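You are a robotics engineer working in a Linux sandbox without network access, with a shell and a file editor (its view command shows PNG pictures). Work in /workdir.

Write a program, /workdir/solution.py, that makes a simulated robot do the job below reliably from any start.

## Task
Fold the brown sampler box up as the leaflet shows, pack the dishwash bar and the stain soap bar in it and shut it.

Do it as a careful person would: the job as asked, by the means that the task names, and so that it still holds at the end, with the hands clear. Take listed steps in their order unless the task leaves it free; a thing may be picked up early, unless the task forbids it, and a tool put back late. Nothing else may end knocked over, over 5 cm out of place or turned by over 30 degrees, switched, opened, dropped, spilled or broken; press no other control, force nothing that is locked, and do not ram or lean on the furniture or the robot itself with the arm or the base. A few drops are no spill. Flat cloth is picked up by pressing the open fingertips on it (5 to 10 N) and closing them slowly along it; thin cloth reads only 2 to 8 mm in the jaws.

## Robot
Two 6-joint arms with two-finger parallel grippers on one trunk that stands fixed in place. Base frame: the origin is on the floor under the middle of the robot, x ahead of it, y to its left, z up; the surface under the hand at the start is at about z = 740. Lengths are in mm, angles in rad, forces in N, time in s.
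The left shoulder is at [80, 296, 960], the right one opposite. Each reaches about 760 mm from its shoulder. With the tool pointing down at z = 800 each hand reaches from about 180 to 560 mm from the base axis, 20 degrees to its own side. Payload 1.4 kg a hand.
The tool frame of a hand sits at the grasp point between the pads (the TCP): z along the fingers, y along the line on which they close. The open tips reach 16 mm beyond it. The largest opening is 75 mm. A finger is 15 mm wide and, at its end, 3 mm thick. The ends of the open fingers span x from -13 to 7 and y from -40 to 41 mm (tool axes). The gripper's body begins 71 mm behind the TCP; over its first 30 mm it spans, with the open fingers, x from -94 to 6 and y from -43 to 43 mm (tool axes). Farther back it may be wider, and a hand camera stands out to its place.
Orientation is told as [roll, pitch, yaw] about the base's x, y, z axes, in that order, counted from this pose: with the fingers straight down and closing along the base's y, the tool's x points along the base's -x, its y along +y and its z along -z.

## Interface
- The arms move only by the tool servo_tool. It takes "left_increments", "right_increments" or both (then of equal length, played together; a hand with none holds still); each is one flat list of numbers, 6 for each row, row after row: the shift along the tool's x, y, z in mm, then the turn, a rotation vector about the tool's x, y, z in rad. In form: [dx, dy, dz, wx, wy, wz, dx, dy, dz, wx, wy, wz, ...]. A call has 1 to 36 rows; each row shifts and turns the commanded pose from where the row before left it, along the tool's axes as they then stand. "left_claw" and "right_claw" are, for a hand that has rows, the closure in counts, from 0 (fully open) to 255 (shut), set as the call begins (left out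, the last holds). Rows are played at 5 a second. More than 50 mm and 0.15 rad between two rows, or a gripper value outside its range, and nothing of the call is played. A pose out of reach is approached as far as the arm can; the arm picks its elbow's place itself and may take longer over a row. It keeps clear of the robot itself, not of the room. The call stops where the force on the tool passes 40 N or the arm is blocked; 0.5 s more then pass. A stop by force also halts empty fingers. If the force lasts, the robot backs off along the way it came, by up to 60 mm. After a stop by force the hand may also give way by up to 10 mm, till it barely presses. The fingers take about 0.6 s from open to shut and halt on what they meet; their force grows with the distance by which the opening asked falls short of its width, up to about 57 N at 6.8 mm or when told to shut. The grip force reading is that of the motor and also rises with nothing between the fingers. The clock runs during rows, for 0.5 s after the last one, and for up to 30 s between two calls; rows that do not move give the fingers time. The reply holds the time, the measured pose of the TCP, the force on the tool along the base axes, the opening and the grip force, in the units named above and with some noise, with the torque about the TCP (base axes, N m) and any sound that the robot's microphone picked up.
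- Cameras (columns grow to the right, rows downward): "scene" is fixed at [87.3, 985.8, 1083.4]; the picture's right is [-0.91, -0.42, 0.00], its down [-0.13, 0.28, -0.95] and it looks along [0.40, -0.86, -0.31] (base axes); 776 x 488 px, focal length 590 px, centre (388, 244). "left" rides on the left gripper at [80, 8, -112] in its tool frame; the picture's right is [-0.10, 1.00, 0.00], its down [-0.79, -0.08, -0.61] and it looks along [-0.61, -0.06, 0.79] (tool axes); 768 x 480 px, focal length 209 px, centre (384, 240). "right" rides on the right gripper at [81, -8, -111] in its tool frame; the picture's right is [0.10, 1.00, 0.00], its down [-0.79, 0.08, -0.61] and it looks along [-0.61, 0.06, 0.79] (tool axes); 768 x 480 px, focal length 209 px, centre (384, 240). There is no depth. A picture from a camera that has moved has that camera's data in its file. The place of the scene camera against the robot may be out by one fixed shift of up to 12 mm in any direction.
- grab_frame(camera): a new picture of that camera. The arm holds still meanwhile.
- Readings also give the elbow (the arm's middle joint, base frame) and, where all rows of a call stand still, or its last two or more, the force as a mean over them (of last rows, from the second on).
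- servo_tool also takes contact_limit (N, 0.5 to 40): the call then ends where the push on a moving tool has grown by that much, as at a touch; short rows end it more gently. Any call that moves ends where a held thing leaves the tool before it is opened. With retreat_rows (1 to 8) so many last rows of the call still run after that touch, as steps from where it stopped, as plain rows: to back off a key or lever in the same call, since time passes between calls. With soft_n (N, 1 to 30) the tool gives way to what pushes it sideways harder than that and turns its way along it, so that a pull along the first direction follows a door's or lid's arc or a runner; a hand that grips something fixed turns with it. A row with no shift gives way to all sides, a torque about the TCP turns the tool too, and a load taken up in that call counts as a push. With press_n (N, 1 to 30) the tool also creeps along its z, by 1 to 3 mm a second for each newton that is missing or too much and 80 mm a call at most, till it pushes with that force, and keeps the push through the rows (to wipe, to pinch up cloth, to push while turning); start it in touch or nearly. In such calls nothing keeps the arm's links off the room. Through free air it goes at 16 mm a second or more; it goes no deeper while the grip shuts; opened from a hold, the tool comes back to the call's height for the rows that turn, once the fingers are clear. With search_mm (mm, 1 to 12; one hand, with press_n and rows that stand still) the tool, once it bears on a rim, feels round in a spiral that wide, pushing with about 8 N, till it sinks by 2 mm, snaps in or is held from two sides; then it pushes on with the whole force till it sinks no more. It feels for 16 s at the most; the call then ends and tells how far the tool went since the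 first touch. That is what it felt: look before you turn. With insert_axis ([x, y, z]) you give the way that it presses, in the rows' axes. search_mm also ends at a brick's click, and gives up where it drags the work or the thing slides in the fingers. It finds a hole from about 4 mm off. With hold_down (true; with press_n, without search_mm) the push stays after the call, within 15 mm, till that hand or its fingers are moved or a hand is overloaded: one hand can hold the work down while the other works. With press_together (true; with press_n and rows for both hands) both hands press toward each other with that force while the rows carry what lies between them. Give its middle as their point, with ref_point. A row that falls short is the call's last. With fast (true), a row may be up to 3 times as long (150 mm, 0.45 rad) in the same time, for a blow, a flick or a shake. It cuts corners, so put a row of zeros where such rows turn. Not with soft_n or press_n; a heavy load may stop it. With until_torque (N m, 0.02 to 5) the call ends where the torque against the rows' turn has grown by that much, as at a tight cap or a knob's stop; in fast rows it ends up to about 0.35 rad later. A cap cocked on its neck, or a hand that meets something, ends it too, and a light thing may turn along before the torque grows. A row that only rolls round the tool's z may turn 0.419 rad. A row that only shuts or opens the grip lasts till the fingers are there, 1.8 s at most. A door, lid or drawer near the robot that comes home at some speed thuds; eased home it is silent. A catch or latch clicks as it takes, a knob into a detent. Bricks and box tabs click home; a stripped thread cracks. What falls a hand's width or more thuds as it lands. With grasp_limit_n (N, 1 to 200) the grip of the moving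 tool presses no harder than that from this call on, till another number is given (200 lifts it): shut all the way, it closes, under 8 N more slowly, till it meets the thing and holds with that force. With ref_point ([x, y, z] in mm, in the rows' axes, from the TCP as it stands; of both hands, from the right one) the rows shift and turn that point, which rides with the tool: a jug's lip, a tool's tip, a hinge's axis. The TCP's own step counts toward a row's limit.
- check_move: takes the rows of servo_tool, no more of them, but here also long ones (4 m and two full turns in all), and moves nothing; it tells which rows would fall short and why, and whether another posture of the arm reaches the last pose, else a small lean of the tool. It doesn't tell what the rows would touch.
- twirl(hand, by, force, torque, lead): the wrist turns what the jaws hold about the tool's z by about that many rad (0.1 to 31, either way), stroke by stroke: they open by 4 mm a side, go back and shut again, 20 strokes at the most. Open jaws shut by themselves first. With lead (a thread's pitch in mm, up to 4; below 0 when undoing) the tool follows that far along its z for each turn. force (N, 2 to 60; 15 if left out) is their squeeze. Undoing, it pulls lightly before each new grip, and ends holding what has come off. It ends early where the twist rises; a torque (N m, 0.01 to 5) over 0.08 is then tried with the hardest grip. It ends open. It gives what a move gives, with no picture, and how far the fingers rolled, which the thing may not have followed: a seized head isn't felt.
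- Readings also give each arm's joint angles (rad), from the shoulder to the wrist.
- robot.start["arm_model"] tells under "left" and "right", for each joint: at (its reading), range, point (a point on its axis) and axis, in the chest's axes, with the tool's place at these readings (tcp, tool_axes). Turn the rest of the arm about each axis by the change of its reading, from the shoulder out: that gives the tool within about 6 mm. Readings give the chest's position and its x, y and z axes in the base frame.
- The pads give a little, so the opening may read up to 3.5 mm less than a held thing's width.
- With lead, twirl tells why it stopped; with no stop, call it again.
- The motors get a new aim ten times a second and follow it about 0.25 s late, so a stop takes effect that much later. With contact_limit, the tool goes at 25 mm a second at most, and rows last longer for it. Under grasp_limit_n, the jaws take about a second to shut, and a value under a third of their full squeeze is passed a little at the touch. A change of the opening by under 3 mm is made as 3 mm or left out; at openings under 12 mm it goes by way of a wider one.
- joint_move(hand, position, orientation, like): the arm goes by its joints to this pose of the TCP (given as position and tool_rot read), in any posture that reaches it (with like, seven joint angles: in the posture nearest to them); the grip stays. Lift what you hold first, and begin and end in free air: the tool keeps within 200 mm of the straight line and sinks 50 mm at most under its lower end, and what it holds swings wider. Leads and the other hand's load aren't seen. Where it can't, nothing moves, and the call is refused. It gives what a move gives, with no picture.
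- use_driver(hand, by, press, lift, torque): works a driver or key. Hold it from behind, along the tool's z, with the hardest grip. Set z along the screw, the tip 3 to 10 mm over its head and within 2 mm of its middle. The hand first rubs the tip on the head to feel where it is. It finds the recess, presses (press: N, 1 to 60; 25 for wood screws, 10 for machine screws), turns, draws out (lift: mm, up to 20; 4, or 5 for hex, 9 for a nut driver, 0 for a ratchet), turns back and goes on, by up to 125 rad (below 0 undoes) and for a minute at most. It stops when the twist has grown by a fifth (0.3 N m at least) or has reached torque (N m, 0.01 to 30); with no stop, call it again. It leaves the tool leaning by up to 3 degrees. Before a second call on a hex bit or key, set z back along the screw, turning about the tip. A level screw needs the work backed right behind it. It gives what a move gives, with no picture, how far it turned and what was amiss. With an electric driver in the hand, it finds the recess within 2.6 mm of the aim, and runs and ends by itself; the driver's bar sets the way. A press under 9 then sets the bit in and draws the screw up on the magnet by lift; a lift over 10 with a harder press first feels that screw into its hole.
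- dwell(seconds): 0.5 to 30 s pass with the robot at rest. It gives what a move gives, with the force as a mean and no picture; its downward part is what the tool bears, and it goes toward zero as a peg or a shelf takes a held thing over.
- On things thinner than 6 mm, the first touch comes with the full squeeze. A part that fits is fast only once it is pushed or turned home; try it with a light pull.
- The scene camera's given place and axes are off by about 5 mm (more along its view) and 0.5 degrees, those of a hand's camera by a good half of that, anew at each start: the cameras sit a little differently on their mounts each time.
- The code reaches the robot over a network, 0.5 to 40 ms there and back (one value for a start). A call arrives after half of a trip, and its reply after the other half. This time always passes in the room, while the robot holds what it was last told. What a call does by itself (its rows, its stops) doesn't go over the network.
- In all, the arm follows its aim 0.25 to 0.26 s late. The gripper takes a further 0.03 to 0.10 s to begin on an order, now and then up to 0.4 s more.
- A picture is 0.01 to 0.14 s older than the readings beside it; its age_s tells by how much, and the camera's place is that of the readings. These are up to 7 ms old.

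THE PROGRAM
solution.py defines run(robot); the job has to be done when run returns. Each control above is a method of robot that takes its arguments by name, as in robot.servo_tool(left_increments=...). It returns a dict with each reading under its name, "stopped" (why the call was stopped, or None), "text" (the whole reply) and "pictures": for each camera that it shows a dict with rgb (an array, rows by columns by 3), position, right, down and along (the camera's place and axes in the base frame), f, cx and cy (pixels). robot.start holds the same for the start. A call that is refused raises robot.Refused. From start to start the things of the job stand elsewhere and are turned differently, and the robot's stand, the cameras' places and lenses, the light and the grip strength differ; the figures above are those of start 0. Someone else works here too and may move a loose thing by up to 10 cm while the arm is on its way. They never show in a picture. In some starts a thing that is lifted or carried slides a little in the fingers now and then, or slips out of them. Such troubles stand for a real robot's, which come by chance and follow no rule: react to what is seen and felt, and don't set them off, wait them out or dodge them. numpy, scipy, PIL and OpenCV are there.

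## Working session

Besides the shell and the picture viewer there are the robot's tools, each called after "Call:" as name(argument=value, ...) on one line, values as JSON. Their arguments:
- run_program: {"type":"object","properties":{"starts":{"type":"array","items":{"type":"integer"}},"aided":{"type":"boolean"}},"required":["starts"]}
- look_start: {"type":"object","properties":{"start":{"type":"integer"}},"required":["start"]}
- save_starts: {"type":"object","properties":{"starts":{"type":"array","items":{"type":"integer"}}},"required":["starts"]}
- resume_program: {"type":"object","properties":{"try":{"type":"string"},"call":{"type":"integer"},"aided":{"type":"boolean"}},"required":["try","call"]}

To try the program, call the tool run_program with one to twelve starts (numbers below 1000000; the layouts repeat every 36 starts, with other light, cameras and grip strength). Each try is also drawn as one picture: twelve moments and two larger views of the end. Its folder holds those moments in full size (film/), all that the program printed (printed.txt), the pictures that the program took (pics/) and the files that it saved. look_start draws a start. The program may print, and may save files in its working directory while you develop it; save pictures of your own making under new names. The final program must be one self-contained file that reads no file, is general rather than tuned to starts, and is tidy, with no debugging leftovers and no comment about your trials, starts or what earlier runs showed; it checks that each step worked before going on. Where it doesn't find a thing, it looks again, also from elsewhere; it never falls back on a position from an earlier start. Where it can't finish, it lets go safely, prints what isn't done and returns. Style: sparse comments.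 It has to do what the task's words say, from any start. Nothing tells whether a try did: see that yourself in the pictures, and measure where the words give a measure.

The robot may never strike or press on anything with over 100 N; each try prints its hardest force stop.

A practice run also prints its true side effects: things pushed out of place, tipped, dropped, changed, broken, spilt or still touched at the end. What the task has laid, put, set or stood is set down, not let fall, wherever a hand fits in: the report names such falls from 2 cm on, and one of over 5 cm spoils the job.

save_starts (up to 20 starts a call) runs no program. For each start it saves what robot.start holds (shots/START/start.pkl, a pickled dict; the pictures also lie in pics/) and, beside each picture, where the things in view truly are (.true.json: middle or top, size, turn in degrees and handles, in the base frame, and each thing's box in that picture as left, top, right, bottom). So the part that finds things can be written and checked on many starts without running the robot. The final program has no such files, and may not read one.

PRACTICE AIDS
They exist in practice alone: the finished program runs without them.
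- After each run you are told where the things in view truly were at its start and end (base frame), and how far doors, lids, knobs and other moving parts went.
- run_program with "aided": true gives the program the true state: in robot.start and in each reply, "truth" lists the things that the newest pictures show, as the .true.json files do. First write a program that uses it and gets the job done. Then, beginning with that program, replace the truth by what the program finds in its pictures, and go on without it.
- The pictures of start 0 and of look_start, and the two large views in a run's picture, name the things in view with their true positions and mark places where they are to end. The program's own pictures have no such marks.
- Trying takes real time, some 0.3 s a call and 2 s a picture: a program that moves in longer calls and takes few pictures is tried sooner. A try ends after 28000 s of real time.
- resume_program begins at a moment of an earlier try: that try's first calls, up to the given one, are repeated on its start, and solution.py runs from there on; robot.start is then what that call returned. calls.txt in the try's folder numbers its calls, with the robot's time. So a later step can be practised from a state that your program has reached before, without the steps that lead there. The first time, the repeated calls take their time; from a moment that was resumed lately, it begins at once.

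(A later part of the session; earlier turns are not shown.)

```bash
cd /workdir && wc -l src/* && cat src/5_fold.py
```

```text
  206 src/1_geom.py
  227 src/2_robot.py
  294 src/3_vision.py
  331 src/4_job.py
  619 src/5_fold.py
 1677 total


# ---------------------------------------------------------------- folding

LOCKED = {'front wall': (90, 1), 'wall top': (84, 1), 'inner wall': (96, 1)}
SPRUNG = {'front wall': (52, 1), 'wall top': (42, 1), 'inner wall': (71, 1)}
RAISED = {'front wall': (36, 2), 'wall top': (0, 1), 'inner wall': (33, 3)}
SHUT = {'back wall': (88, 1), 'lid': (92, 1), 'lid flap': (88, 1)}
AJAR = {'back wall': (55, 16), 'lid': (45, 18), 'lid flap': (75, 20)}
WALL_GRIP = at([0, -78.2, 15], down())


def ear_name(su, sv):
    return f"{'right' if su > 0 else 'left'} {'back' if sv > 0 else 'front'} ear"


def front_point(u, wall, top, inner, s):
    """The point that lies s along the inner wall."""
    angles, lengths = np.cumsum([wall, top, inner]), np.array([58.2, 6.7, s])
    return np.array([u, -81.5 - lengths @ cos(angles), HALF + lengths @ sin(angles)])


def behind_lid(back, lid, s):
    """The shut fingers against the lid's outside, s from its hinge."""
    angles, lengths = np.array([back, back + lid, back + lid - 90]), np.array([58, s, 4])
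    tilt = np.interp(back + lid, [40, 90, 150], [43, 31, 20])
    return eye_pose(0, 81.5 + lengths @ cos(angles), HALF + lengths @ sin(angles), tilt=-tilt)


def over_bar(x, y, yaw, z):
    along = np.array([cos(yaw), sin(yaw), 0])
    return at([x, y, TABLE + z], rot(np.cross(along, Z), 12) @ down(-along))


class Job(Bench):

    # ---- flaps in general

    def inspect(self, arm, flap):
        box = np.eye(4)
        self.expect({flap.name: (self.angle(flap.name), 35)})
        self.look(arm, flap.tool(box, -120, self.rig.clear), flap.tool(box, 25, self.rig.clear - 20))

    def free_edge(self, flap):
        """Where the flap's edge is, outside its flat hinge and over the table, and its slope."""
        T = inv(self.B) @ panels(self.state)[NAMES.index(flap.name)]
        edge, way = apply(T, flap.hinge + flap.out * flap.length), T[:3, :3] @ flap.out
        return (edge - flap.hinge) @ flap.out, edge[2], np.degrees(np.arctan2(way[2], way @ flap.out))

    def pinch(self, arm, flap):
        """One fingertip holds the card down by the crease while the other picks at its edge."""
        B, inner, angle, width = self.B, -flap.outer, self.angle(flap.name), flap.span + 6
        out, axis = B[:3, :3] @ flap.out, B[:3, :3] @ flap.axis
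        above = flap.tool(B, flap.length * cos(angle) - flap.span, 0, -2.3, -width)
        arm.travel(up(above, 11 + flap.length * sin(angle)), width, settle=2)
        arm.move(up(above, 1), step=6)
        arm.here()
        arm.move(arm.goal, push=-19 * Z, point=tip(inner, 30), n=2)
        arm.stay(width=0, grip=13, hold=4)
        arm.here()
        start, finger = arm.goal, tip(inner, arm.width)
        pivot = apply(start, tip(inner, arm.width + 6))

        def rolled(deg):
            return about(pivot, rot(axis, deg)) @ start

        roll = next((deg for deg in range(flap.roll, 26, -4) if arm.fits(rolled(deg + 4))), 26)
        arm.move(rolled(8), push=-19 * Z - 2 * out, point=finger, n=2)
        arc = [rolled(deg) for deg in np.linspace(14, roll, roll // 7)]
        arm.move(arc, push=-19 * Z - 4 * out, point=finger, turn=.14)
        arm.move(up(rolled(roll - 12), 4), push=-Z)
        arm.move(up(rolled(roll - 16), 10), width, n=2)
        arm.move(up(above, 55))

    def scoop_lean(self, arm, flap):
        x = self.free_edge(flap)[0] + 10
        return next((deg for deg in (20, 16, 12) if arm.fits(flap.tool(self.B, x, 8, -deg - 3, 60))), 8)

    def scoop(self, arm, flap, lean):
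        """Get the outer finger under the raised edge and shut the jaws while rising."""
        B = self.B
        x, z, slope = self.free_edge(flap)
        low = max(2.5, z - 30)
        width = min(75, (z - low) / (tan(lean) + tan(slope)) / cos(lean) + 24)
        under = x - (z - low) * tan(lean) - 2
        radius = max(20, flap.length - (z - low) / cos(lean) - 4)
        arm.approach(flap.tool(B, x + 7, low + 6, -lean, width), z - low + 4, width)
        arm.move([flap.tool(B, along, low, -lean, width) for along in (x + 5, under)], n=2)
        if arm.load > 16:
            B = up(B, max(0, arm.true()[2, 3] - arm.goal[2, 3] + 1))
            arm.move(flap.tool(B, under, low, -lean, width))
        arm.settle()
        bitten = flap.tool(B, under, low, -lean, width / 2)
        arm.move(bitten, 0, grip=14, n=2, hold=3)
        way = between(bitten, flap.held(B, radius, 90 - lean), 0, n=20)
        arm.move([way[k] for k in (1, 3, 5, 8, 11, 15, 19)], 0, grip=22, n=1)
        arm.stay(width=0, hold=1)

    def clamp(self, arm, flap):
        x, z, slope = self.free_edge(flap)
        T = flap.tool(self.B, x - 20 * cos(slope), z - 20 * sin(slope), np.clip(slope - 90, -12, 12))
        arm.approach(T, 30, 40)
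        arm.stay(width=0, hold=2)
        arm.move(flap.held(self.B, flap.length - 20, np.clip(slope, 78, 102)), n=3)

    def take(self, arm, flap):
        """Get the flap between the jaws, nearly upright. After a miss, it is raised more first."""
        for _ in range(6):
            slope, lean = self.free_edge(flap)[2], self.scoop_lean(arm, flap)
            ready = self.angle(flap.name) > max(14, 32 - lean) + 4 * self.misses[flap.name]
            try:
                if not ready:
                    self.pinch(arm, flap)
                elif slope < 60:
                    self.scoop(arm, flap, lean)
                else:
                    self.clamp(arm, flap)
                if ready and 1 < arm.width < 4.8:
                    return True
            except HeldUp:
                arm.rise(55, 75)
            if ready:
                arm.rise(60, min(75, arm.width + 40))
                self.misses[flap.name] = min(3, self.misses[flap.name] + 1)
                return False
            self.inspect(arm, flap)
        return False

    def check_hold(self, arm, most=4.8):
        if not 1 < arm.width < most:
            raise Failed('the box is not in the jaws')

    def feel_hinge(self, arm, flap):
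        """Stand the held flap upright; it then tells where its hinge is. Gives the grip's radius."""
        reach = apply(inv(self.B) @ arm.goal, tip()) - flap.hinge - HALF * Z
        arm.move(flap.held(self.B, np.hypot(reach @ flap.out, reach[2]), 90))
        arm.settle()
        arm.here()
        reach = apply(inv(self.B) @ arm.goal, tip()) - flap.hinge - HALF * Z
        self.expect(B=self.B @ pose(reach * [1, 1, 0]))
        return reach[2]

    def bend(self, arm, flap, radius, angle, seconds=0):
        """Bend the held flap to the angle, keep it there, and come back upright."""
        arc = [flap.held(self.B, radius, a) for a in np.linspace(90, angle, int(abs(angle - 90) / 7) + 2)]
        arm.move(arc[1:])
        arm.settle()
        self.rig.dwell(seconds)
        arm.move(arc[-2::-1])
        self.check_hold(arm)

    def carry(self, arms, *way):
        """Take the box along by what the arms hold, just clear of the table."""
        frames = [self.B]
        for B in [up(B, 3) for B in (self.B, *way)] + [way[-1]]:
            frames += between(frames[-1], B, 18, .1)
        self.rig.play({arm: arm.plan([B @ inv(self.B) @ arm.goal for B in frames[1:]], n=1) for arm in arms})
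        self.expect(B=way[-1])

    # ---- leaflet step 2

    def fold_sides(self):
        self.park(self.right)
        first = self.near_side()
        second = SIDES[-first.out[0]]
        self.fold_side(first, self.site(second, 8))
        self.fold_side(second, (self.front(360), 80, 0))

    def fold_side(self, flap, then):
        """Crease a side till it stands by itself, turning the box to face the hands on the way."""
        arm, far = self.left, 147
        reverse = Flap(flap.name, flap.hinge[:2], flap.length, -V)
        work = self.front(360, 80), 130, 15
        if flap is SIDES[-1]:
            work = np.interp(self.edge, [215, 315], [340, 420]), 125, np.interp(self.edge, [215, 315], [38, 56])
        for _ in range(9):
            self.inspect(arm, flap if arm.easy(flap.tool(self.B, 25, 0)) else reverse)
            rest = self.angle(flap.name)
            if 83 < rest < 90 and abs(wrap(self.state[2])) < 30:
                return
            if rest < 40 or not any(arm.easy(grip.tool(self.B, 45, 0)) for grip in (flap, reverse)):
                self.bring(flap)
            costs = [self.route(work, grip.held(np.eye(4), 40, 90))[0]
                     + 999 * (not arm.easy(grip.tool(self.B, 45, 0))) for grip in (flap, reverse)]
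            grip = flap if costs[0] < costs[1] + 15 else reverse
            if not self.take(arm, grip):
                continue
            radius = self.feel_hinge(arm, grip)
            _, way, share = self.route(work, inv(self.B) @ arm.goal)
            self.carry([arm], *way)
            if grip is flap and share == 1:
                if rest > 88:
                    self.bend(arm, flap, radius, 73 - .7 * (rest - 87), 3)
                else:
                    far = min(155, far + 1.5 * (87 - rest) * (rest > 70))
                    self.bend(arm, flap, radius, far, 10)
                self.expect({flap.name: (86, 8)})
                self.carry([arm], *self.route(then, inv(self.B) @ arm.goal)[1])
            self.expect({ear_name(flap.out[0], sv): (-8, 12) for sv in (-1, 1)})
            arm.rise(55, 40)
        raise Failed(f'the {flap.name} does not stand')

    # ---- leaflet step 3

    def fold_ears(self):
        """One hand holds the side while the other folds its ear; then they change over."""
        for su, x in ((1, self.front(360, 55)), (-1, self.front(375, 100))):
            if min(self.angle(ear_name(su, sv)) for sv in (-1, 1)) > 80:
                continue
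            self.park(self.left)
            self.look(self.right, eye_pose(0, -170, 120, -V), eye_pose(su * 60, -130, 100, -V))
            if su > 0 and self.angle('inner wall') < 8:
                self.touch(self.right, apply(self.B, [0, -150, 0]))
            self.hold_side(self.right, su, -1)
            self.carry([self.right], frame(x, 70, 0))
            self.right.settle()
            self.right.bear(6)
            self.fold_ear(self.left, su, 1)
            self.hold_side(self.left, su, 1)
            self.left.bear(6)
            self.leave_side(self.right, su)
            self.fold_ear(self.right, su, -1)
            self.leave_side(self.left, su)

    def hold_side(self, arm, su, sv):
        lean = max(0, 45 * cos(self.angle(SIDES[su].name)))
        arm.approach(self.B @ eye_pose(su * (86.5 + lean), sv * 38, 38, sv * V, -40 * sv), 35, 48)
        arm.stay(width=0, hold=3)
        self.check_hold(arm)
        self.expect({SIDES[su].name: (90, 3)}, self.B @ pose(U * su * lean))

    def leave_side(self, arm, su):
        arm.here()
        T, inward = arm.goal, -su * self.B[:3, 0]
        arm.move([shift(T, inward * 13), shift(T, inward * 19)], 30, n=2)
        arm.move([shift(T, inward * 8), shift(T, inward * 8 + 65 * Z)])
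        self.expect({SIDES[su].name: (88, 3)})

    def fold_ear(self, arm, su, sv):
        name, width = ear_name(su, sv), 56
        R = rot(U, -38 * sv) @ down(sv * V)
        outer, hinge = np.sign(R[0, 1] * su), np.array([su * 87.5, sv * 78.2, 0])
        corners = np.array([(x, y, -back) for back, xs, thick in ((0, (7, -8), 3), (30, (7, -32), 11.5))
                            for x in xs for y in (0, thick)])

        def beside(finger, angle, z, clearance=-1, radius=47):
            """This finger against the ear's outer face."""
            along, face = (sv * V * cos(a) - su * U * sin(a) for a in (angle, angle - 90))
            shape = corners * [1, finger, 1] @ R.T
            depth = shape @ face
            touch = np.average(shape, 0, np.exp((depth.min() - depth) / 3))
            point = hinge + along * (radius - touch @ along) + face * (HALF + clearance - depth.min())
            return self.B @ at(point + Z * z, R, tip(finger, width))

        def sweep(finger, start, end):
            arm.move([beside(finger, a, z) for a, z in np.linspace((start, 14), (end, 30), 7)], n=1)

        for _ in range(5):
            self.look(arm, eye_pose(su * 10, sv * 170, 120, sv * V), eye_pose(su * 60, sv * 135, 100, sv * V))
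            angle = self.angle(name)
            if angle > 80:
                return
            if angle < 38:
                self.expect({name: (45, 20)})
                arm.approach(beside(outer, angle, 14, 12, 30), 55, width)
                sweep(outer, angle + 15, 103)
                arm.move([beside(outer, 75, 30), beside(outer, 50, 30, 6), beside(outer, 50, 80, 6)], n=2)
            else:
                self.expect({name: (85, 17)})
                arm.approach(beside(-outer, angle, 14, 10), 55, width)
                sweep(-outer, angle + 10, 140)
                arm.move(self.B @ at(hinge + [-su * 2.5, -sv * 36, 30], R), 0, n=2, hold=3)
                back = [(140, 30, 0), (115, 30, 0), (90, 30, 8), (90, 80, 8)]
                arm.move([beside(-outer, *numbers) for numbers in back], width, n=2)
        raise Failed(f'the {name} does not stay in')

    # ---- leaflet steps 4 and 5

    def front_angles(self):
        return [self.angle(name) for name in ('front wall', 'wall top', 'inner wall')]

    def look_at_front(self, *cases):
        z = self.rig.clear
        self.look(self.right, eye_pose(-20, -240, z), eye_pose(-70, -135, z), cases=cases or ({},))

    def fold_front(self):
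        self.park(self.left)
        for _ in range(7):
            self.look_at_front(*(LOCKED, SPRUNG, RAISED) * int(self.angle('front wall') > 45))
            wall = self.angle('front wall')
            if wall > 80:
                return self.seat_top()
            if wall < 18:
                if not self.take(self.right, INNER):
                    continue
                self.expect({'inner wall': (70, 10)})
                self.carry([self.right], frame(self.front(370, 70), 50, 0))
                self.right.settle()
            self.look(self.left, eye_pose(-20, 200, self.rig.clear), eye_pose(-35, 70, self.rig.clear))
            self.left.press(self.B @ eye_pose(-35, 25, 3, tilt=-20), 14, 0)
            if wall < 18:
                self.raise_front()
                self.look_at_front()
            if self.angle('front wall') >= 18:
                self.roll_front()
            self.left.here()
            self.left.move([shift(self.left.goal, d) for d in ([0, 0, 0], [0, 15, 75], [0, 120, 110])])
        raise Failed('the front wall does not lock')

    def raise_front(self):
        arm, B = self.right, self.B
        self.check_hold(arm)
        grip = apply(inv(B) @ arm.true(), tip())
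        radius = np.linalg.norm((grip - INNER.hinge - HALF * Z)[1:])

        def holding(wall, inner):
            return B @ eye_pose(*front_point(grip[0], wall, 0, inner, radius), tilt=90 - wall - inner)

        self.expect({'front wall': (32, 14), 'inner wall': (42, 14)})
        arm.move([holding(*angles) for angles in np.linspace((8, 70), (80, 15), 8)], hold=3)
        arm.move([holding(*angles) for angles in ((68, 22), (56, 30), (44, 36))])
        arm.rise(50, 30)

    def roll_front(self):
        """The far finger rolls the inner wall over while the near one backs the front wall; then
        the gripper's body presses on the top till the tabs go home."""
        arm, B, u = self.right, self.B, -52
        wall, top, inner = self.front_angles()

        def rolling(wall, top, inner, tilt=42, width=54, clearance=0):
            face = -np.array([0, sin(wall + top + inner), cos(wall + top + inner)])
            point = front_point(u, wall, top, inner, 38) + face * (HALF + clearance)
            return B @ at(point, rot(U, tilt) @ down(), tip(1, width + 2))

        def astride(v, z, pitch, tilt=0):
            return B @ at([u, v, z], rot(U, tilt) @ rot(V, pitch) @ down(), tip() - 8 * U)

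        arm.travel(rolling(wall, top, inner, clearance=18), 54)
        self.expect({**LOCKED, **{ear_name(su, -1): (90, 3) for su in (-1, 1)}})
        arm.move([rolling(a, top, b) for a, b in np.linspace((wall, inner), (91, inner + 12), 6)])
        arm.move([rolling(91, top, b) for b in np.linspace(inner + 12, 90 - max(0, top - 5), 5)[1:]])
        arm.settle()
        for top, inner, tilt in ((5, 108, 34), (12, 122, 24), (25, 130, 14)):
            width = (front_point(u, 90, top, inner, 38)[1] - HALF * cos(top + inner) + 83) / cos(tilt) - 1
            arm.move(rolling(90.5, top, inner, tilt, width), width, n=3, off=arm.off)
        arm.move(astride(-74, 13, 8, 3), 20, n=4)
        arm.settle()
        arm.move(astride(-78.5, 12, 8), 0, n=3, hold=2)
        arm.move(astride(-78.5, 12, 13), 0, grip=8, push=-5 * Z, n=3)
        clicks = self.rig.clicks
        for pitch in (16, 19, 22, 25):
            if self.rig.clicks < clicks + 2:
                arm.move(astride(-78.5, 12, pitch), push=-10 * Z, n=2)
        arm.stay(width=14, n=2)
        arm.rise(70, 30)

    def seat_top(self):
        """Press the tabs fully home, so that the front wall's top lies flat."""
        with suppress(HeldUp):
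            self.right.press(self.B @ at([0, -78, 61], down(-V)), 18, 0)
            for newtons in (23, 26, 28, 30):
                if self.right.load < 30:
                    self.right.bear(newtons)
        self.right.rise(50)

    # ---- leaflet steps 6 and 7

    def fold_lid(self):
        """The right hand holds the box by its front wall while the left one works on the lid."""
        self.park(self.left)
        self.look_at_front(LOCKED, SPRUNG)
        if self.angle('front wall') < 80:
            self.fold_front()
        self.right.approach(self.B @ WALL_GRIP, 55, 36)
        self.right.stay(width=0, grip=20, hold=4)
        self.check_hold(self.right, 13)
        if max(self.angle(flap.name) for flap in WINGS.values()) < 10:
            self.raise_back()
        self.fold_wing(WINGS[1], (345, 40, 4), (345, 40, 4))
        self.fold_wing(WINGS[-1], (398, 35, -18), (self.front(375, 78), 35, 3))
        self.fold_lid_flap()
        self.raise_back()
        self.right.rise(80, 36)
        self.fold_front()

    def place_box(self, x, y, yaw):
        self.carry([self.right], frame(x, y, yaw))
        self.right.move(self.right.goal, push=-5 * Z, n=1)
        self.check_hold(self.right, 13)

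    def raise_back(self):
        """Tip the box so that a finger gets under the lid, and push the back wall upright."""
        self.place_box(self.front(360), 35, 0)
        arm, B, grip = self.left, self.B, self.right.goal
        end = 153 + max(0, 50 * cos(self.angle('lid flap')))
        self.expect({'back wall': (26, 12)})
        arm.travel(B @ behind_lid(5, 0, end + 20), 0, settle=0)
        self.right.move(B @ about(np.array([0, -83, -2]), rot(U, 20)) @ inv(B) @ grip)
        arm.move([B @ behind_lid(back, 0, end - 28) for back in (10, 22)])
        self.right.move(grip, push=-5 * Z)
        arm.move([B @ behind_lid(back, 0, end - 28) for back in np.linspace(28, 95, 9)], hold=3)
        arm.move([B @ behind_lid(back, 0, end - 28) for back in np.linspace(85, 12, 7)])
        arm.move([B @ behind_lid(12, 0, end + 25), up(B @ behind_lid(12, 0, end + 25), 70)])
        self.look(arm, eye_pose(-40, 290, self.rig.clear), eye_pose(-40, 150, self.rig.clear))
        if self.angle('back wall') < 10:
            raise Failed('the back wall was not creased')

    def lay_lid(self):
        """Press the lid back on the table, which backs the work on its flaps."""
        if self.angle('back wall') > 6:
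            hinge, spot = np.array([0, 81.5, HALF]), np.array([0, 215, 4.0])
            arc = [self.B @ eye_pose(*apply(about(hinge, rot(U, back)), spot), V)
                   for back in np.linspace(self.angle('back wall') + 10, 0, 6)]
            self.left.travel(arc[0], 30, settle=0)
            self.expect({'back wall': (5, 10)})
            self.left.move(arc[1:], hold=10)
            self.left.move(arc[-2::-1])

    def fold_wing(self, flap, place, work):
        arm = self.left
        self.lay_lid()
        for _ in range(8):
            self.place_box(*place)
            self.expect({'back wall': (self.angle('back wall'), 8)})
            self.inspect(arm, flap)
            rest = self.angle(flap.name)
            if 85 < rest < 101:
                return
            if not self.take(arm, flap):
                continue
            if work != place:
                self.carry([arm, self.right], frame(*work))
            radius = self.feel_hinge(arm, flap)
            if rest > 100:
                self.bend(arm, flap, radius, 81, 3)
                arm.rise(55, 40)
            else:
                arm.move([flap.held(self.B, radius, a) for a in np.linspace(97, 130, 6)])
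                self.flatten(arm, flap, 171 if rest < 75 else 175)
            self.expect({flap.name: (95, 10), 'back wall': (2, 5)})
        raise Failed(f'the {flap.name} does not stand')

    def flatten(self, arm, flap, last):
        """The inner finger stands on the lid while the outer one rolls the wing down on it."""
        B = self.B
        push = -8 * Z - 3 * B[:3, :3] @ flap.out

        def spanning(angle, lift=0):
            x, z = 63 + 38 * cos(angle) + HALF * sin(angle), 38 * sin(angle) - HALF * cos(angle) - HALF
            width = np.hypot(x, z)
            return flap.tool(B, -63, 3 + lift, np.degrees(np.arctan2(z, x)), -width), width

        arm.move(*spanning(130, 4), n=3)
        arm.settle()
        for angle, finger, rows in ((145, -1, 2), (158, -1, 2), (last, 1, 4)):
            T, width = spanning(angle)
            arm.move(T, width, push=push, point=tip(finger * flap.outer, width), n=rows)
        self.rig.dwell(6)
        for angle in (145, 110, 80):
            T, width = spanning(angle)
            arm.move(T, width, push=-3 * Z, point=tip(-flap.outer, width), n=2)
        arm.move(up(arm.goal, 50))

    def fold_lid_flap(self):
        arm, flap = self.left, LID_FLAP
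        self.lay_lid()
        for _ in range(7):
            self.place_box(375, 35, 0)
            self.inspect(arm, flap)
            rest = self.angle(flap.name)
            if rest > 72:
                return
            if self.take(arm, flap):
                self.bend(arm, flap, self.feel_hinge(arm, flap), 144 if rest > 60 else 137, 8)
                arm.rise(55, 40)
                self.expect({flap.name: (80, 10), 'back wall': (2, 5)})
        raise Failed('the lid flap does not stand')

    # ---- packing and leaflet step 8

    def look_inside(self):
        """Forget the packed bars that are not seen in their places; gives the view from above."""
        view = self.look(self.right, *[eye_pose(0, v, self.rig.clear, -V) for v in (-170, -10)])[-1]
        top = np.array([[(u, v, 21) for u in range(-18, 19, 4)] for v in range(-30, 31, 4)])
        self.packed = {name: u for name, u in self.packed.items()
                       if view.lookup(view.card, apply(self.B, top + u * U)).mean() < .4}
        return view

    def pack(self):
        self.park(self.left)
        for _ in range(8):
            view = self.look_inside()
            names = [name for name in BARS if name not in self.packed]
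            if not names:
                return
            inside = (abs(apply(inv(self.B), GRID)[..., :2]) < 75).all(2)
            strays = {name: find_bar([view], name, inside) for name in names}
            name = max(names, key=lambda name: strays[name] is not None)
            place = self.tidy_bars(names, -120)[0] if strays[name] is None else strays[name]
            u = -34 if 34 in self.packed.values() else 34
            if self.pack_bar(place, u):
                self.packed[name] = u
        raise Failed('the bars could not be packed')

    def pack_bar(self, place, u):
        """Carry a bar low over the table, lift it over the front wall and set it down. If it meets
        something on the way, it is put back."""
        arm, local = self.right, apply(inv(self.B), [*place[:2], TABLE])
        in_box, in_front = abs(local).max() < 75, local[1] < -150
        heading = np.degrees(np.arctan2(*(place[:2] - arm.points[0, :2])[::-1]))
        place = np.r_[place[:2], heading + wrap(2 * (place[2] - heading)) / 2]
        slot, gate = (np.r_[apply(self.B, [u, v, 0])[:2], self.state[2] + 90] for v in (0, -150))
        arm.travel(over_bar(*place, 28), 62 if in_box else 75)
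        arm.move(over_bar(*place, 3 + 3 * in_box), off=arm.off)
        arm.stay(width=0, grip=30, hold=4)
        if in_front:
            legs = [np.linspace((*place, 36), (*gate, 36), 5), [(*gate, 82), (*slot, 82), (*slot, 17)]]
        else:
            z = 14 if in_box else self.rig.clear
            legs = [np.linspace((*place, z), (*slot, z), 5), [(*slot, 17)]]
        try:
            for leg in [[(*place, 14)]] + legs:
                if 46 < arm.width < 57:
                    arm.move([over_bar(*numbers) for numbers in leg], turn=.14)
            packed = 46 < arm.width < 57
            if packed:
                arm.settle()
                arm.move(over_bar(*slot, 5), step=6)
        except HeldUp:
            packed = False
            arm.travel(over_bar(*place, 15))
            arm.move(over_bar(*place, 3 + 3 * in_box), step=6)
        arm.move(arm.goal, 59, n=3)
        arm.move(up(arm.goal, 100))
        return packed

    def shut(self):
        """The right hand backs the box, then tucks the flap in while the left one brings the lid down."""
        left, right = self.left, self.right
        for _ in range(4):
            self.look_at_front(*(SHUT, AJAR) * int(self.angle('lid') > 60))
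            back, lid, B = self.angle('back wall'), self.angle('lid'), self.B
            if back + lid > 175:
                return

            def stop(v, z):
                return B @ at([0, v, z], rot(U, 35) @ down(), tip(1, 6))

            right.approach(stop(-95, 40), 35, 0)
            right.move(stop(-85, 40), off=right.off)
            left.travel(B @ behind_lid(max(3, back - 15), lid, 200), 0, settle=0)
            way = [(max(4, back - 12), lid, 145)] + list(np.linspace((max(12, back), lid, 130), (91, lid, 130), 9))
            way += list(np.linspace((91, lid, 130), (91, 60, 115), 7)[1:])
            self.expect(SHUT)
            left.move([B @ behind_lid(*numbers) for numbers in way])
            right.move([stop(-115, 45), stop(-115, 90), stop(-105, 90)])
            right.settle()
            left.move(B @ behind_lid(91, 66, 110))
            left.settle()
            right.move(stop(-62, 88), off=right.off, step=10)
            right.settle()
            self.rig.play({left: left.plan(B @ behind_lid(91, 75, 110), n=4, off=left.off),
                           right: right.plan(stop(-66, 74), n=4, off=right.off)})
            right.move([stop(-100, 80), stop(-130, 140)])
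            for lid in (82, 86, 90):
                left.move(B @ behind_lid(90, lid, 110), push=-6 * Z, hold=1)
            left.rise(90)
            self.park(left)
            self.rig.dwell(4)
        raise Failed('the lid does not stay shut')

    def push_back(self):
        """Leave the box wholly on the table."""
        lack = self.edge + 96 - self.state[0]
        if lack > 9:
            self.park(self.right)
            start = self.B @ eye_pose(-106, 0, 22)
            self.left.travel(start, 75)
            self.left.move(shift(start, (lack + 14) * U), step=8)
            self.left.move([start, up(start, 90)])
            self.expect(B=shift(self.B, lack * U))

    def let_go(self):
        for arm in (self.left, self.right):
            with suppress(Failed):
                arm.rise(100, min(75, arm.width + 25))
        for arm in (self.left, self.right):
            with suppress(Failed):
                self.park(arm)

    def attempt(self, step):
        """Every step skips what is already done, so after a mishap it can be begun again."""
        for tries_left in (3, 2, 1, 0):
            try:
                return step()
            except Failed:
                if not tries_left:
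                    raise
                self.let_go()

    def steps(self):
        return [(self.prepare, 'finding the blank'), (self.tidy_bars, 'finding the bars'),
                (self.fold_sides, 'the sides'), (self.fold_ears, 'the ears'),
                (self.fold_front, 'the front wall'), (self.fold_lid, 'the back wall, wings and flap'),
                (self.pack, 'packing the bars'), (self.shut, 'shutting the lid'),
                (self.push_back, "moving the box from the table's edge")]


def run(robot):
    job = Job(robot)
    steps = job.steps()
    try:
        while steps:
            job.attempt(steps[0][0])
            steps.pop(0)
        print('The box is folded, packed and shut.')
    except (Failed, robot.Refused) as trouble:
        print(f'Stopped, as {trouble}. Not done: ' + ', '.join(name for _, name in steps) + '.')
    job.let_go()
```

```bash
cd /workdir && cat src/4_job.py
```

```text
# ---------------------------------------------------------------- the job

# fingertip x, y and height, roll, and tilts about x and y
FIRST_VIEWS = [(330, 320, 210, 0, 0, 0), (370, 240, 170, 45, -15, -15), (340, 80, 190, 0, 0, 0),
               (380, 160, 150, -45, 15, -20)]
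LEFT_VIEWS = [(370, 240, 90, -90, 35, -35), (370, 240, 90, -90, -35, -35), (450, 330, 90, -90, -35, 0),
              (290, 60, 90, 0, 0, 25), (370, 240, 90, 45, -35, 25), (370, 60, 90, 45, 35, -35),
              (370, 240, 90, 90, 35, -35)]
RIGHT_VIEWS = [(330, -20, 170, 0, 0, 0), (290, -200, 90, -45, 35, 25), (370, 40, 170, -90, 35, 25),
               (370, 40, 90, 0, 35, -35), (370, -110, 90, 45, 35, -35), (450, 40, 170, 90, 0, -35),
               (290, -20, 90, 90, 35, 25)]
MIDDLE = np.array([0, 68, 0])
EAR_TIPS = [(u, v, 0) for u in (-88, 88) for v in (-138, 138)]
STEADY = np.r_[30, 30, 10, np.full(14, 3.0)]


def view_pose(x, y, z, roll=0, about_x=0, about_y=0):
    return at([x, y, TABLE + z], rot(U, about_x) @ rot(V, about_y) @ rot(Z, roll) @ down())


def eye_pose(u, v, z, camera_side=-U, tilt=0):
    return at([u, v, z], rot(U, tilt) @ down(camera_side))


class Flap:
    """A panel that is taken by its free edge, at this point of its hinge."""

    def __init__(self, name, hinge, length, camera_side, span=69, roll=48):
        self.name, self.hinge, self.length = name, np.array([*hinge, 0.0]), length
        self.span, self.roll = span, roll
        self.out = PANELS[name][2]
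        self.axis, self.upright = np.cross(self.out, Z), down(camera_side)
        self.outer = np.sign(self.upright[:, 1] @ self.out)

    def tool(self, B, x, z, roll=0, width=0):
        """A fingertip x outside the hinge and z over the table: the outer, or with a negative
        width the inner one."""
        point = tip(self.outer, width)
        return B @ at(self.hinge + self.out * x + Z * z, rot(self.axis, roll) @ self.upright, point)

    def held(self, B, radius, angle):
        return self.tool(B, radius * cos(angle), HALF + radius * sin(angle), angle - 90)


SIDES = {-1: Flap('left side', (-86.5, 10), 58.5, V), 1: Flap('right side', (86.5, 10), 58.5, V)}
WINGS = {-1: Flap('left wing', (-82, 232), 51.3, V), 1: Flap('right wing', (82, 232), 51.3, V)}
INNER = Flap('inner wall', (-35, -146.4), 58.5, -U, span=60, roll=36)
LID_FLAP = Flap('lid flap', (-38, 292.6), 50, -U)


class Bench:
    """What is known of the box and the table, and the means to look and to shift things."""

    def __init__(self, robot):
        self.rig = Rig(robot)
        self.left, self.right = self.rig.left, self.rig.right
        self.state = np.r_[430, 150, np.zeros(15)]
        self.prior, self.spread = self.state.copy(), STEADY.copy()
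        self.sightings, self.places = [], np.zeros((0, 3))
        self.first_views, self.edge, self.room = [], 0, None
        self.misses, self.packed = Counter(), {}

    @property
    def B(self):
        return frame(*self.state[:3])

    def angle(self, name):
        return self.state[2 + NAMES.index(name)]

    def believe(self, state):
        self.state, self.prior[:3] = state, state[:3]
        top = max(apply(T, poly)[:, 2].max() for T, poly in zip(panels(state), OUTLINE))
        self.rig.clear = max(110, top - TABLE + 40)

    def expect(self, angles=(), B=None):
        """The box was touched: set what is likely now, as {hinge: (angle, spread)}."""
        state = self.state.copy()
        if B is not None:
            state[:3] = *B[:2, 3], np.degrees(np.arctan2(B[1, 0], B[0, 0]))
        for name, (angle, spread) in dict(angles).items():
            k = 2 + NAMES.index(name)
            state[k], self.prior[k], self.spread[k] = angle, angle, spread
        self.believe(state)

    def snap(self, arm, T):
        for _ in range(12):
            if not arm.reaches(T, .8):
                T = shift(T, 15 * unit((arm.points[0] - T[:3, 3]) * [1, 1, 0]))
            elif not arm.fits(T):
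                T = shift(T, 15 * U)
        arm.travel(T, 75, settle=0)
        return View(arm, self.rig.picture(arm))

    def fit(self, views, reach, case):
        self.expect(case)
        for view in views:
            view.camera = view.expected()
        state = locate(views, self.prior, np.arange(-reach, reach + 1, 20) / 6, reach)
        prior = np.r_[state[:3], self.prior[3:]]
        for radii in ((8, 6, 4), (5, 3, 2.5, 2.5)):
            state = scan(views, state, prior, self.spread)
            state, _ = refine(views, state, prior, self.spread, radii)
        return min(agreement(view, state) for view in views), state, case

    def look(self, arm, *poses, cases=({},)):
        """Update the box from pictures at poses given in its frame. Of several cases, each a set
        of expected angles, the one that fits best is taken."""
        views = [self.snap(arm, self.B @ T) for T in poses]
        for attempt in range(3):
            if attempt:
                self.spread[3:] = np.maximum(self.spread[3:], 12 * (attempt - 1))
                views = [self.snap(arm, T) for T in self.overview(arm, attempt - 1)]
            fits = [self.fit(views, 240 if attempt else 60, case) for case in cases]
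            quality, state, case = max(fits, key=lambda fit: fit[0])
            if quality > .86:
                break
        if quality < .75:
            raise Failed('the box could not be made out')
        self.expect(case)
        self.prior, self.spread = np.where(self.spread > 4, state, self.prior), STEADY.copy()
        self.believe(state)
        return views

    def overview(self, arm, attempt=0):
        x, z = np.clip(self.state[0] - 20, 300, 380), self.rig.clear + 50
        if arm is self.left:
            y = np.clip(self.state[1], 0, 200)
            return [view_pose(x, y + 230, z), view_pose(x, y + 100, z, 0, 0, -15 * attempt)]
        y = np.clip(self.state[1], -50, 70)
        return [view_pose(x, y - 200, z), view_pose(x, y - 100, z, 0, 0, -15 * attempt)]

    def look_over(self, arm):
        self.look(arm, *[inv(self.B) @ T for T in self.overview(arm)])

    def park(self, arm):
        arm.travel(view_pose(300, 360 if arm is self.left else -260, self.rig.clear + 30), settle=0)

    def study(self, arm, poses):
        """Pictures of the flat blank from many sides show how the arm's readings are off."""
        epoch = len(self.places) - 1
        for numbers in poses:
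            view, best = self.snap(arm, view_pose(*numbers)), (70, None)
            if epoch == 0:
                self.first_views.append(view)
            known = any(sighting[3] == epoch for sighting in self.sightings)
            for turn in (0, 180)[:2 - known]:
                view.camera = view.expected()
                turns = np.arange(-12, 13, 4) if known else np.arange(-90, 90, 6)
                state = locate([view], self.state, turn + turns, 150 if known else 500)
                found = sight_flat(view, state)
                if view.inliers > best[0]:
                    best = view.inliers, found, state
            if best[1]:
                if not known:
                    self.places[-1] = best[2][:3]
                self.sightings.append((arm, view.q, view.mount, epoch, *best[1]))
                misfit = calibrate([self.left, self.right], self.sightings, self.places)
                if misfit > 60 and self.misses['blank'] < 2:
                    self.misses['blank'] += 1
                    calibrate([self.left, self.right], self.sightings[-1:], self.places)
                    raise Failed('the blank has moved')
                self.believe(np.r_[self.places[-1], np.zeros(14)])

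    def chart(self):
        """Find the table's front edge, and how much room there is at each spot."""
        for view in self.first_views:
            view.camera = view.expected()
        table = np.max([view.lookup(view.table, GRID) for view in self.first_views], 0) > .5
        blank = np.zeros(table.shape, 'u1')
        for poly in OUTLINE:
            cells = (apply(frame(*self.places[0]), poly) - GRID[0, 0])[:, 1::-1] / CELL
            cv2.fillConvexPoly(blank, np.round(cells).astype('i4'), 1)
        blank = cv2.dilate(blank, np.ones((7, 7))) > 0
        span = slice(60, 280)
        share = table[:, span].sum(1) / (~blank[:, span]).sum(1)
        self.edge = GRID[np.argmax(share > .6), 0, 0]
        free = table | blank | (GRID[..., 0] < self.edge + 12)
        free = cv2.morphologyEx(free.astype('u1'), cv2.MORPH_CLOSE, np.ones((4, 4)))
        free[np.linalg.norm(GRID[..., :2], axis=2) < 110] = 0
        self.room = cv2.distanceTransform(free, cv2.DIST_L2, 3) * CELL

    def crowding(self, B):
        """Grows as the blank at this place nears other things, the table's edge or the robot."""
        points = apply(B, EDGE_POINT[EDGE_CUT][::2])
        cells = np.round((points[:, :2] - GRID[0, 0, :2]) / CELL).astype(int)
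        room = self.room[tuple(np.clip(cells, 0, np.array(self.room.shape) - 1).T)]
        lacks = [self.edge + 50 - apply(B, MIDDLE)[0], 175 - apply(B, EAR_TIPS)[:, 0].min()]
        return np.mean(np.maximum(0, 28 - room) ** 2) + (np.maximum(0, lacks) ** 2).sum()

    def front(self, x, margin=60):
        """This x, or as much farther as keeps the box safely on the table."""
        return max(x, self.edge + margin)

    def site(self, flap, yaw):
        """Where the box, turned so, best lies for the left hand to take this side."""
        R = rot(Z, yaw)
        finger, middle = R @ (flap.hinge + flap.out * (flap.length + 7)), R @ MIDDLE
        if finger[0] > 0:
            xs = [self.front(345, 56 - middle[0])]
        else:
            xs = [self.front(x, 20) - finger[0] for x in (280, 265, 250)]

        def cost(place):
            reach = np.linalg.norm(place[:2] + finger[:2] - self.left.points[0, :2])
            return self.crowding(frame(*place)) + place[1] / 20 - place[0] / 3 + max(0, reach - 450) / 2

        return min((np.array([x, y - middle[1], yaw]) for x in xs for y in range(200, 340, 20)), key=cost)

    def purchase(self, way):
        """Where the fingertips best press on the box, and how much of the way they can go."""
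        spots = [(u, v) for u in (-35, 0, 35) for v in (-25, 25)]
        if abs(self.state[3:]).max() < 12:
            spots += [(u, v) for u in (-35, 0, 35) for v in (-130, -80, 68, 140, 230)]
            spots += [(-100, 0), (100, 0)]
        options = []
        for u, v in spots:
            T = at(apply(self.B, [u, v, 3]), down())
            fine = [self.left.easy(P) and P[0, 3] > self.edge + 20
                    for P in (shift(T, way * k / 10) for k in range(11))]
            options.append(((fine + [False]).index(False) - 1, -np.hypot(u, v - MIDDLE[1]), T))
        steps, _, T = max(options, key=lambda option: option[:2])
        return T, steps / 10

    def bring(self, flap):
        """Drag the box to its site under the fingertips, which hardly turns it."""
        for _ in range(5):
            way = self.site(flap, self.state[2]) - self.state[:3]
            if -25 < way[0] < 8 and abs(way[1]) < 30:
                return
            T, share = self.purchase(way)
            if share <= 0:
                break
            way = way * share + 6 * unit(way)
            self.left.press(T, 10, 60)
            self.left.move(shift(T, way), push=-10 * Z, step=14)
            self.left.move(self.left.goal, off=self.left.lag(), n=2)
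            self.left.rise(60)
            self.expect(B=shift(self.B, way))
            self.look_over(self.left)
        raise Failed('the box could not be brought within reach')

    def route(self, target, grip):
        """Box frames that lead to the target and keep the blank off other things, as far as the
        left hand can follow with this grip; and the share of the way that they cover. A half turn
        is made with the flat lid, not the raised ears, towards the robot."""
        a, b = (np.r_[apply(frame(*p), MIDDLE)[:2], p[2]] for p in (self.state[:3], target))
        whole, options = np.r_[b[:2] - a[:2], wrap(b[2] - a[2] + 60) - 60], []
        shares = np.linspace(0, 1, int(np.linalg.norm(whole * [1, 1, 4]) / 25) + 3)
        for bulge in [np.r_[x, y, 0] for x in range(-120, 41, 20) for y in (-50, 0, 50, 100)]:
            way = [frame(*(a + whole * k + bulge * sin(180 * k))) @ pose(-MIDDLE) for k in shares]
            n = ([self.left.easy(B @ grip) for B in way[1:]] + [False]).index(False)
            cost = np.mean([self.crowding(B) for B in way]) + np.linalg.norm(bulge) / 40
            cost += abs(whole[2]) * (1 - shares[n]) + 20 * (shares[n] < 1)
            options.append((cost, way[:n + 1], shares[n]))
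        return min(options, key=lambda option: option[0])

    def touch(self, arm, point):
        """Press on the card to learn the fingertips' true height."""
        arm.press(at(point + 3 * Z, down()), 12, 40)
        arm.sag += TABLE + 2.5 - apply(arm.true(), tip())[2]
        arm.rise(40)

    def near_side(self):
        return SIDES[-1 if abs(wrap(self.state[2])) < 90 else 1]

    def prepare(self):
        self.park(self.right)
        self.sightings, self.first_views, self.places = [], [], self.state[None, :3].copy()
        self.study(self.left, FIRST_VIEWS)
        if len(self.sightings) < 3:
            self.study(self.left, LEFT_VIEWS)
        if len(self.sightings) < 2:
            raise Failed('the blank was not found')
        self.chart()
        self.bring(self.near_side())
        self.places = np.vstack([self.places, self.state[:3]])
        self.study(self.left, LEFT_VIEWS)
        self.touch(self.left, self.B[:3, 3] - 40 * U)
        self.park(self.left)
        self.study(self.right, RIGHT_VIEWS)
        if sum(arm is self.right for arm, *_ in self.sightings) < 3:
            raise Failed('the right hand could not see the blank')
        self.park(self.right)
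        self.study(self.left, FIRST_VIEWS[:1:-1])
        self.chart()

    def seek_bar(self, name):
        """Look for a bar on the table, then again from right above it."""
        allowed = (abs(GRID[..., 0] - self.edge - 230) < 230) & (abs(GRID[..., 1] + 130) < 340)
        for numbers in ((400, -260, 190, 0, 0, -15), (330, -120, 190), (330, -350, 190)):
            place = find_bar([self.snap(self.right, view_pose(*numbers))], name, allowed)
            if place is not None:
                x = min(place[0] + 10, 440)
                T = view_pose(x, min(place[1], -60), 110, 0, 0, -max(0, place[0] - x) / 7)
                near = np.linalg.norm(GRID[..., :2] - place[:2], axis=2) < 150
                place = find_bar([self.snap(self.right, T)], name, allowed & near)
            if place is not None:
                return place
        raise Failed(f'the {name} was not found')

    def tidy_bars(self, names=BARS, limit=-185):
        """Drag the bars to the right of y = limit and to where they can be gripped. Gives their places."""
        shoulder = self.right.points[0, :2]
        spots = GRID[::3, ::3, :2].reshape(-1, 2)
        spots = spots[(spots[:, 0] > self.front(280)) & (abs(spots[:, 1] + 330) < 70)
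                      & (np.linalg.norm(spots - shoulder, axis=1) < 415)]
        for _ in range(6):
            places = [self.seek_bar(name) for name in names]
            others = places[::-1] if len(places) > 1 else [np.zeros(3)]
            for place, other in zip(places, others):
                start = place[:2]
                if (apply(frame(*place), BAR)[:, 1].max() > limit or np.linalg.norm(start - shoulder) > 440
                        or start[0] < 260 or np.linalg.norm(start - other[:2]) < 92):
                    ways = start + (spots - start) * np.linspace(.3, 1, 8)[:, None, None]
                    crowding = np.maximum(0, 120 - np.linalg.norm(ways - other[:2], axis=2).min(0))
                    self.drag_bar(start, spots[np.argmin(np.linalg.norm(spots - start, axis=1) + 10 * crowding)])
                    break
            else:
                break
        return places

    def drag_bar(self, start, end):
        d = start - self.right.points[0, :2]
        out = np.r_[unit(d), 0]
        R = rot(np.cross(out, Z), np.interp(np.linalg.norm(d), [400, 600], [0, 45])) @ down(-out)
        self.right.press(at([*start, TABLE + 18], R), 8, 20)
        self.right.move(at([*end, TABLE + 18], R), push=-8 * Z, step=14)
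        self.right.move(self.right.goal, off=self.right.lag(), n=2)
        self.right.rise(50)
```

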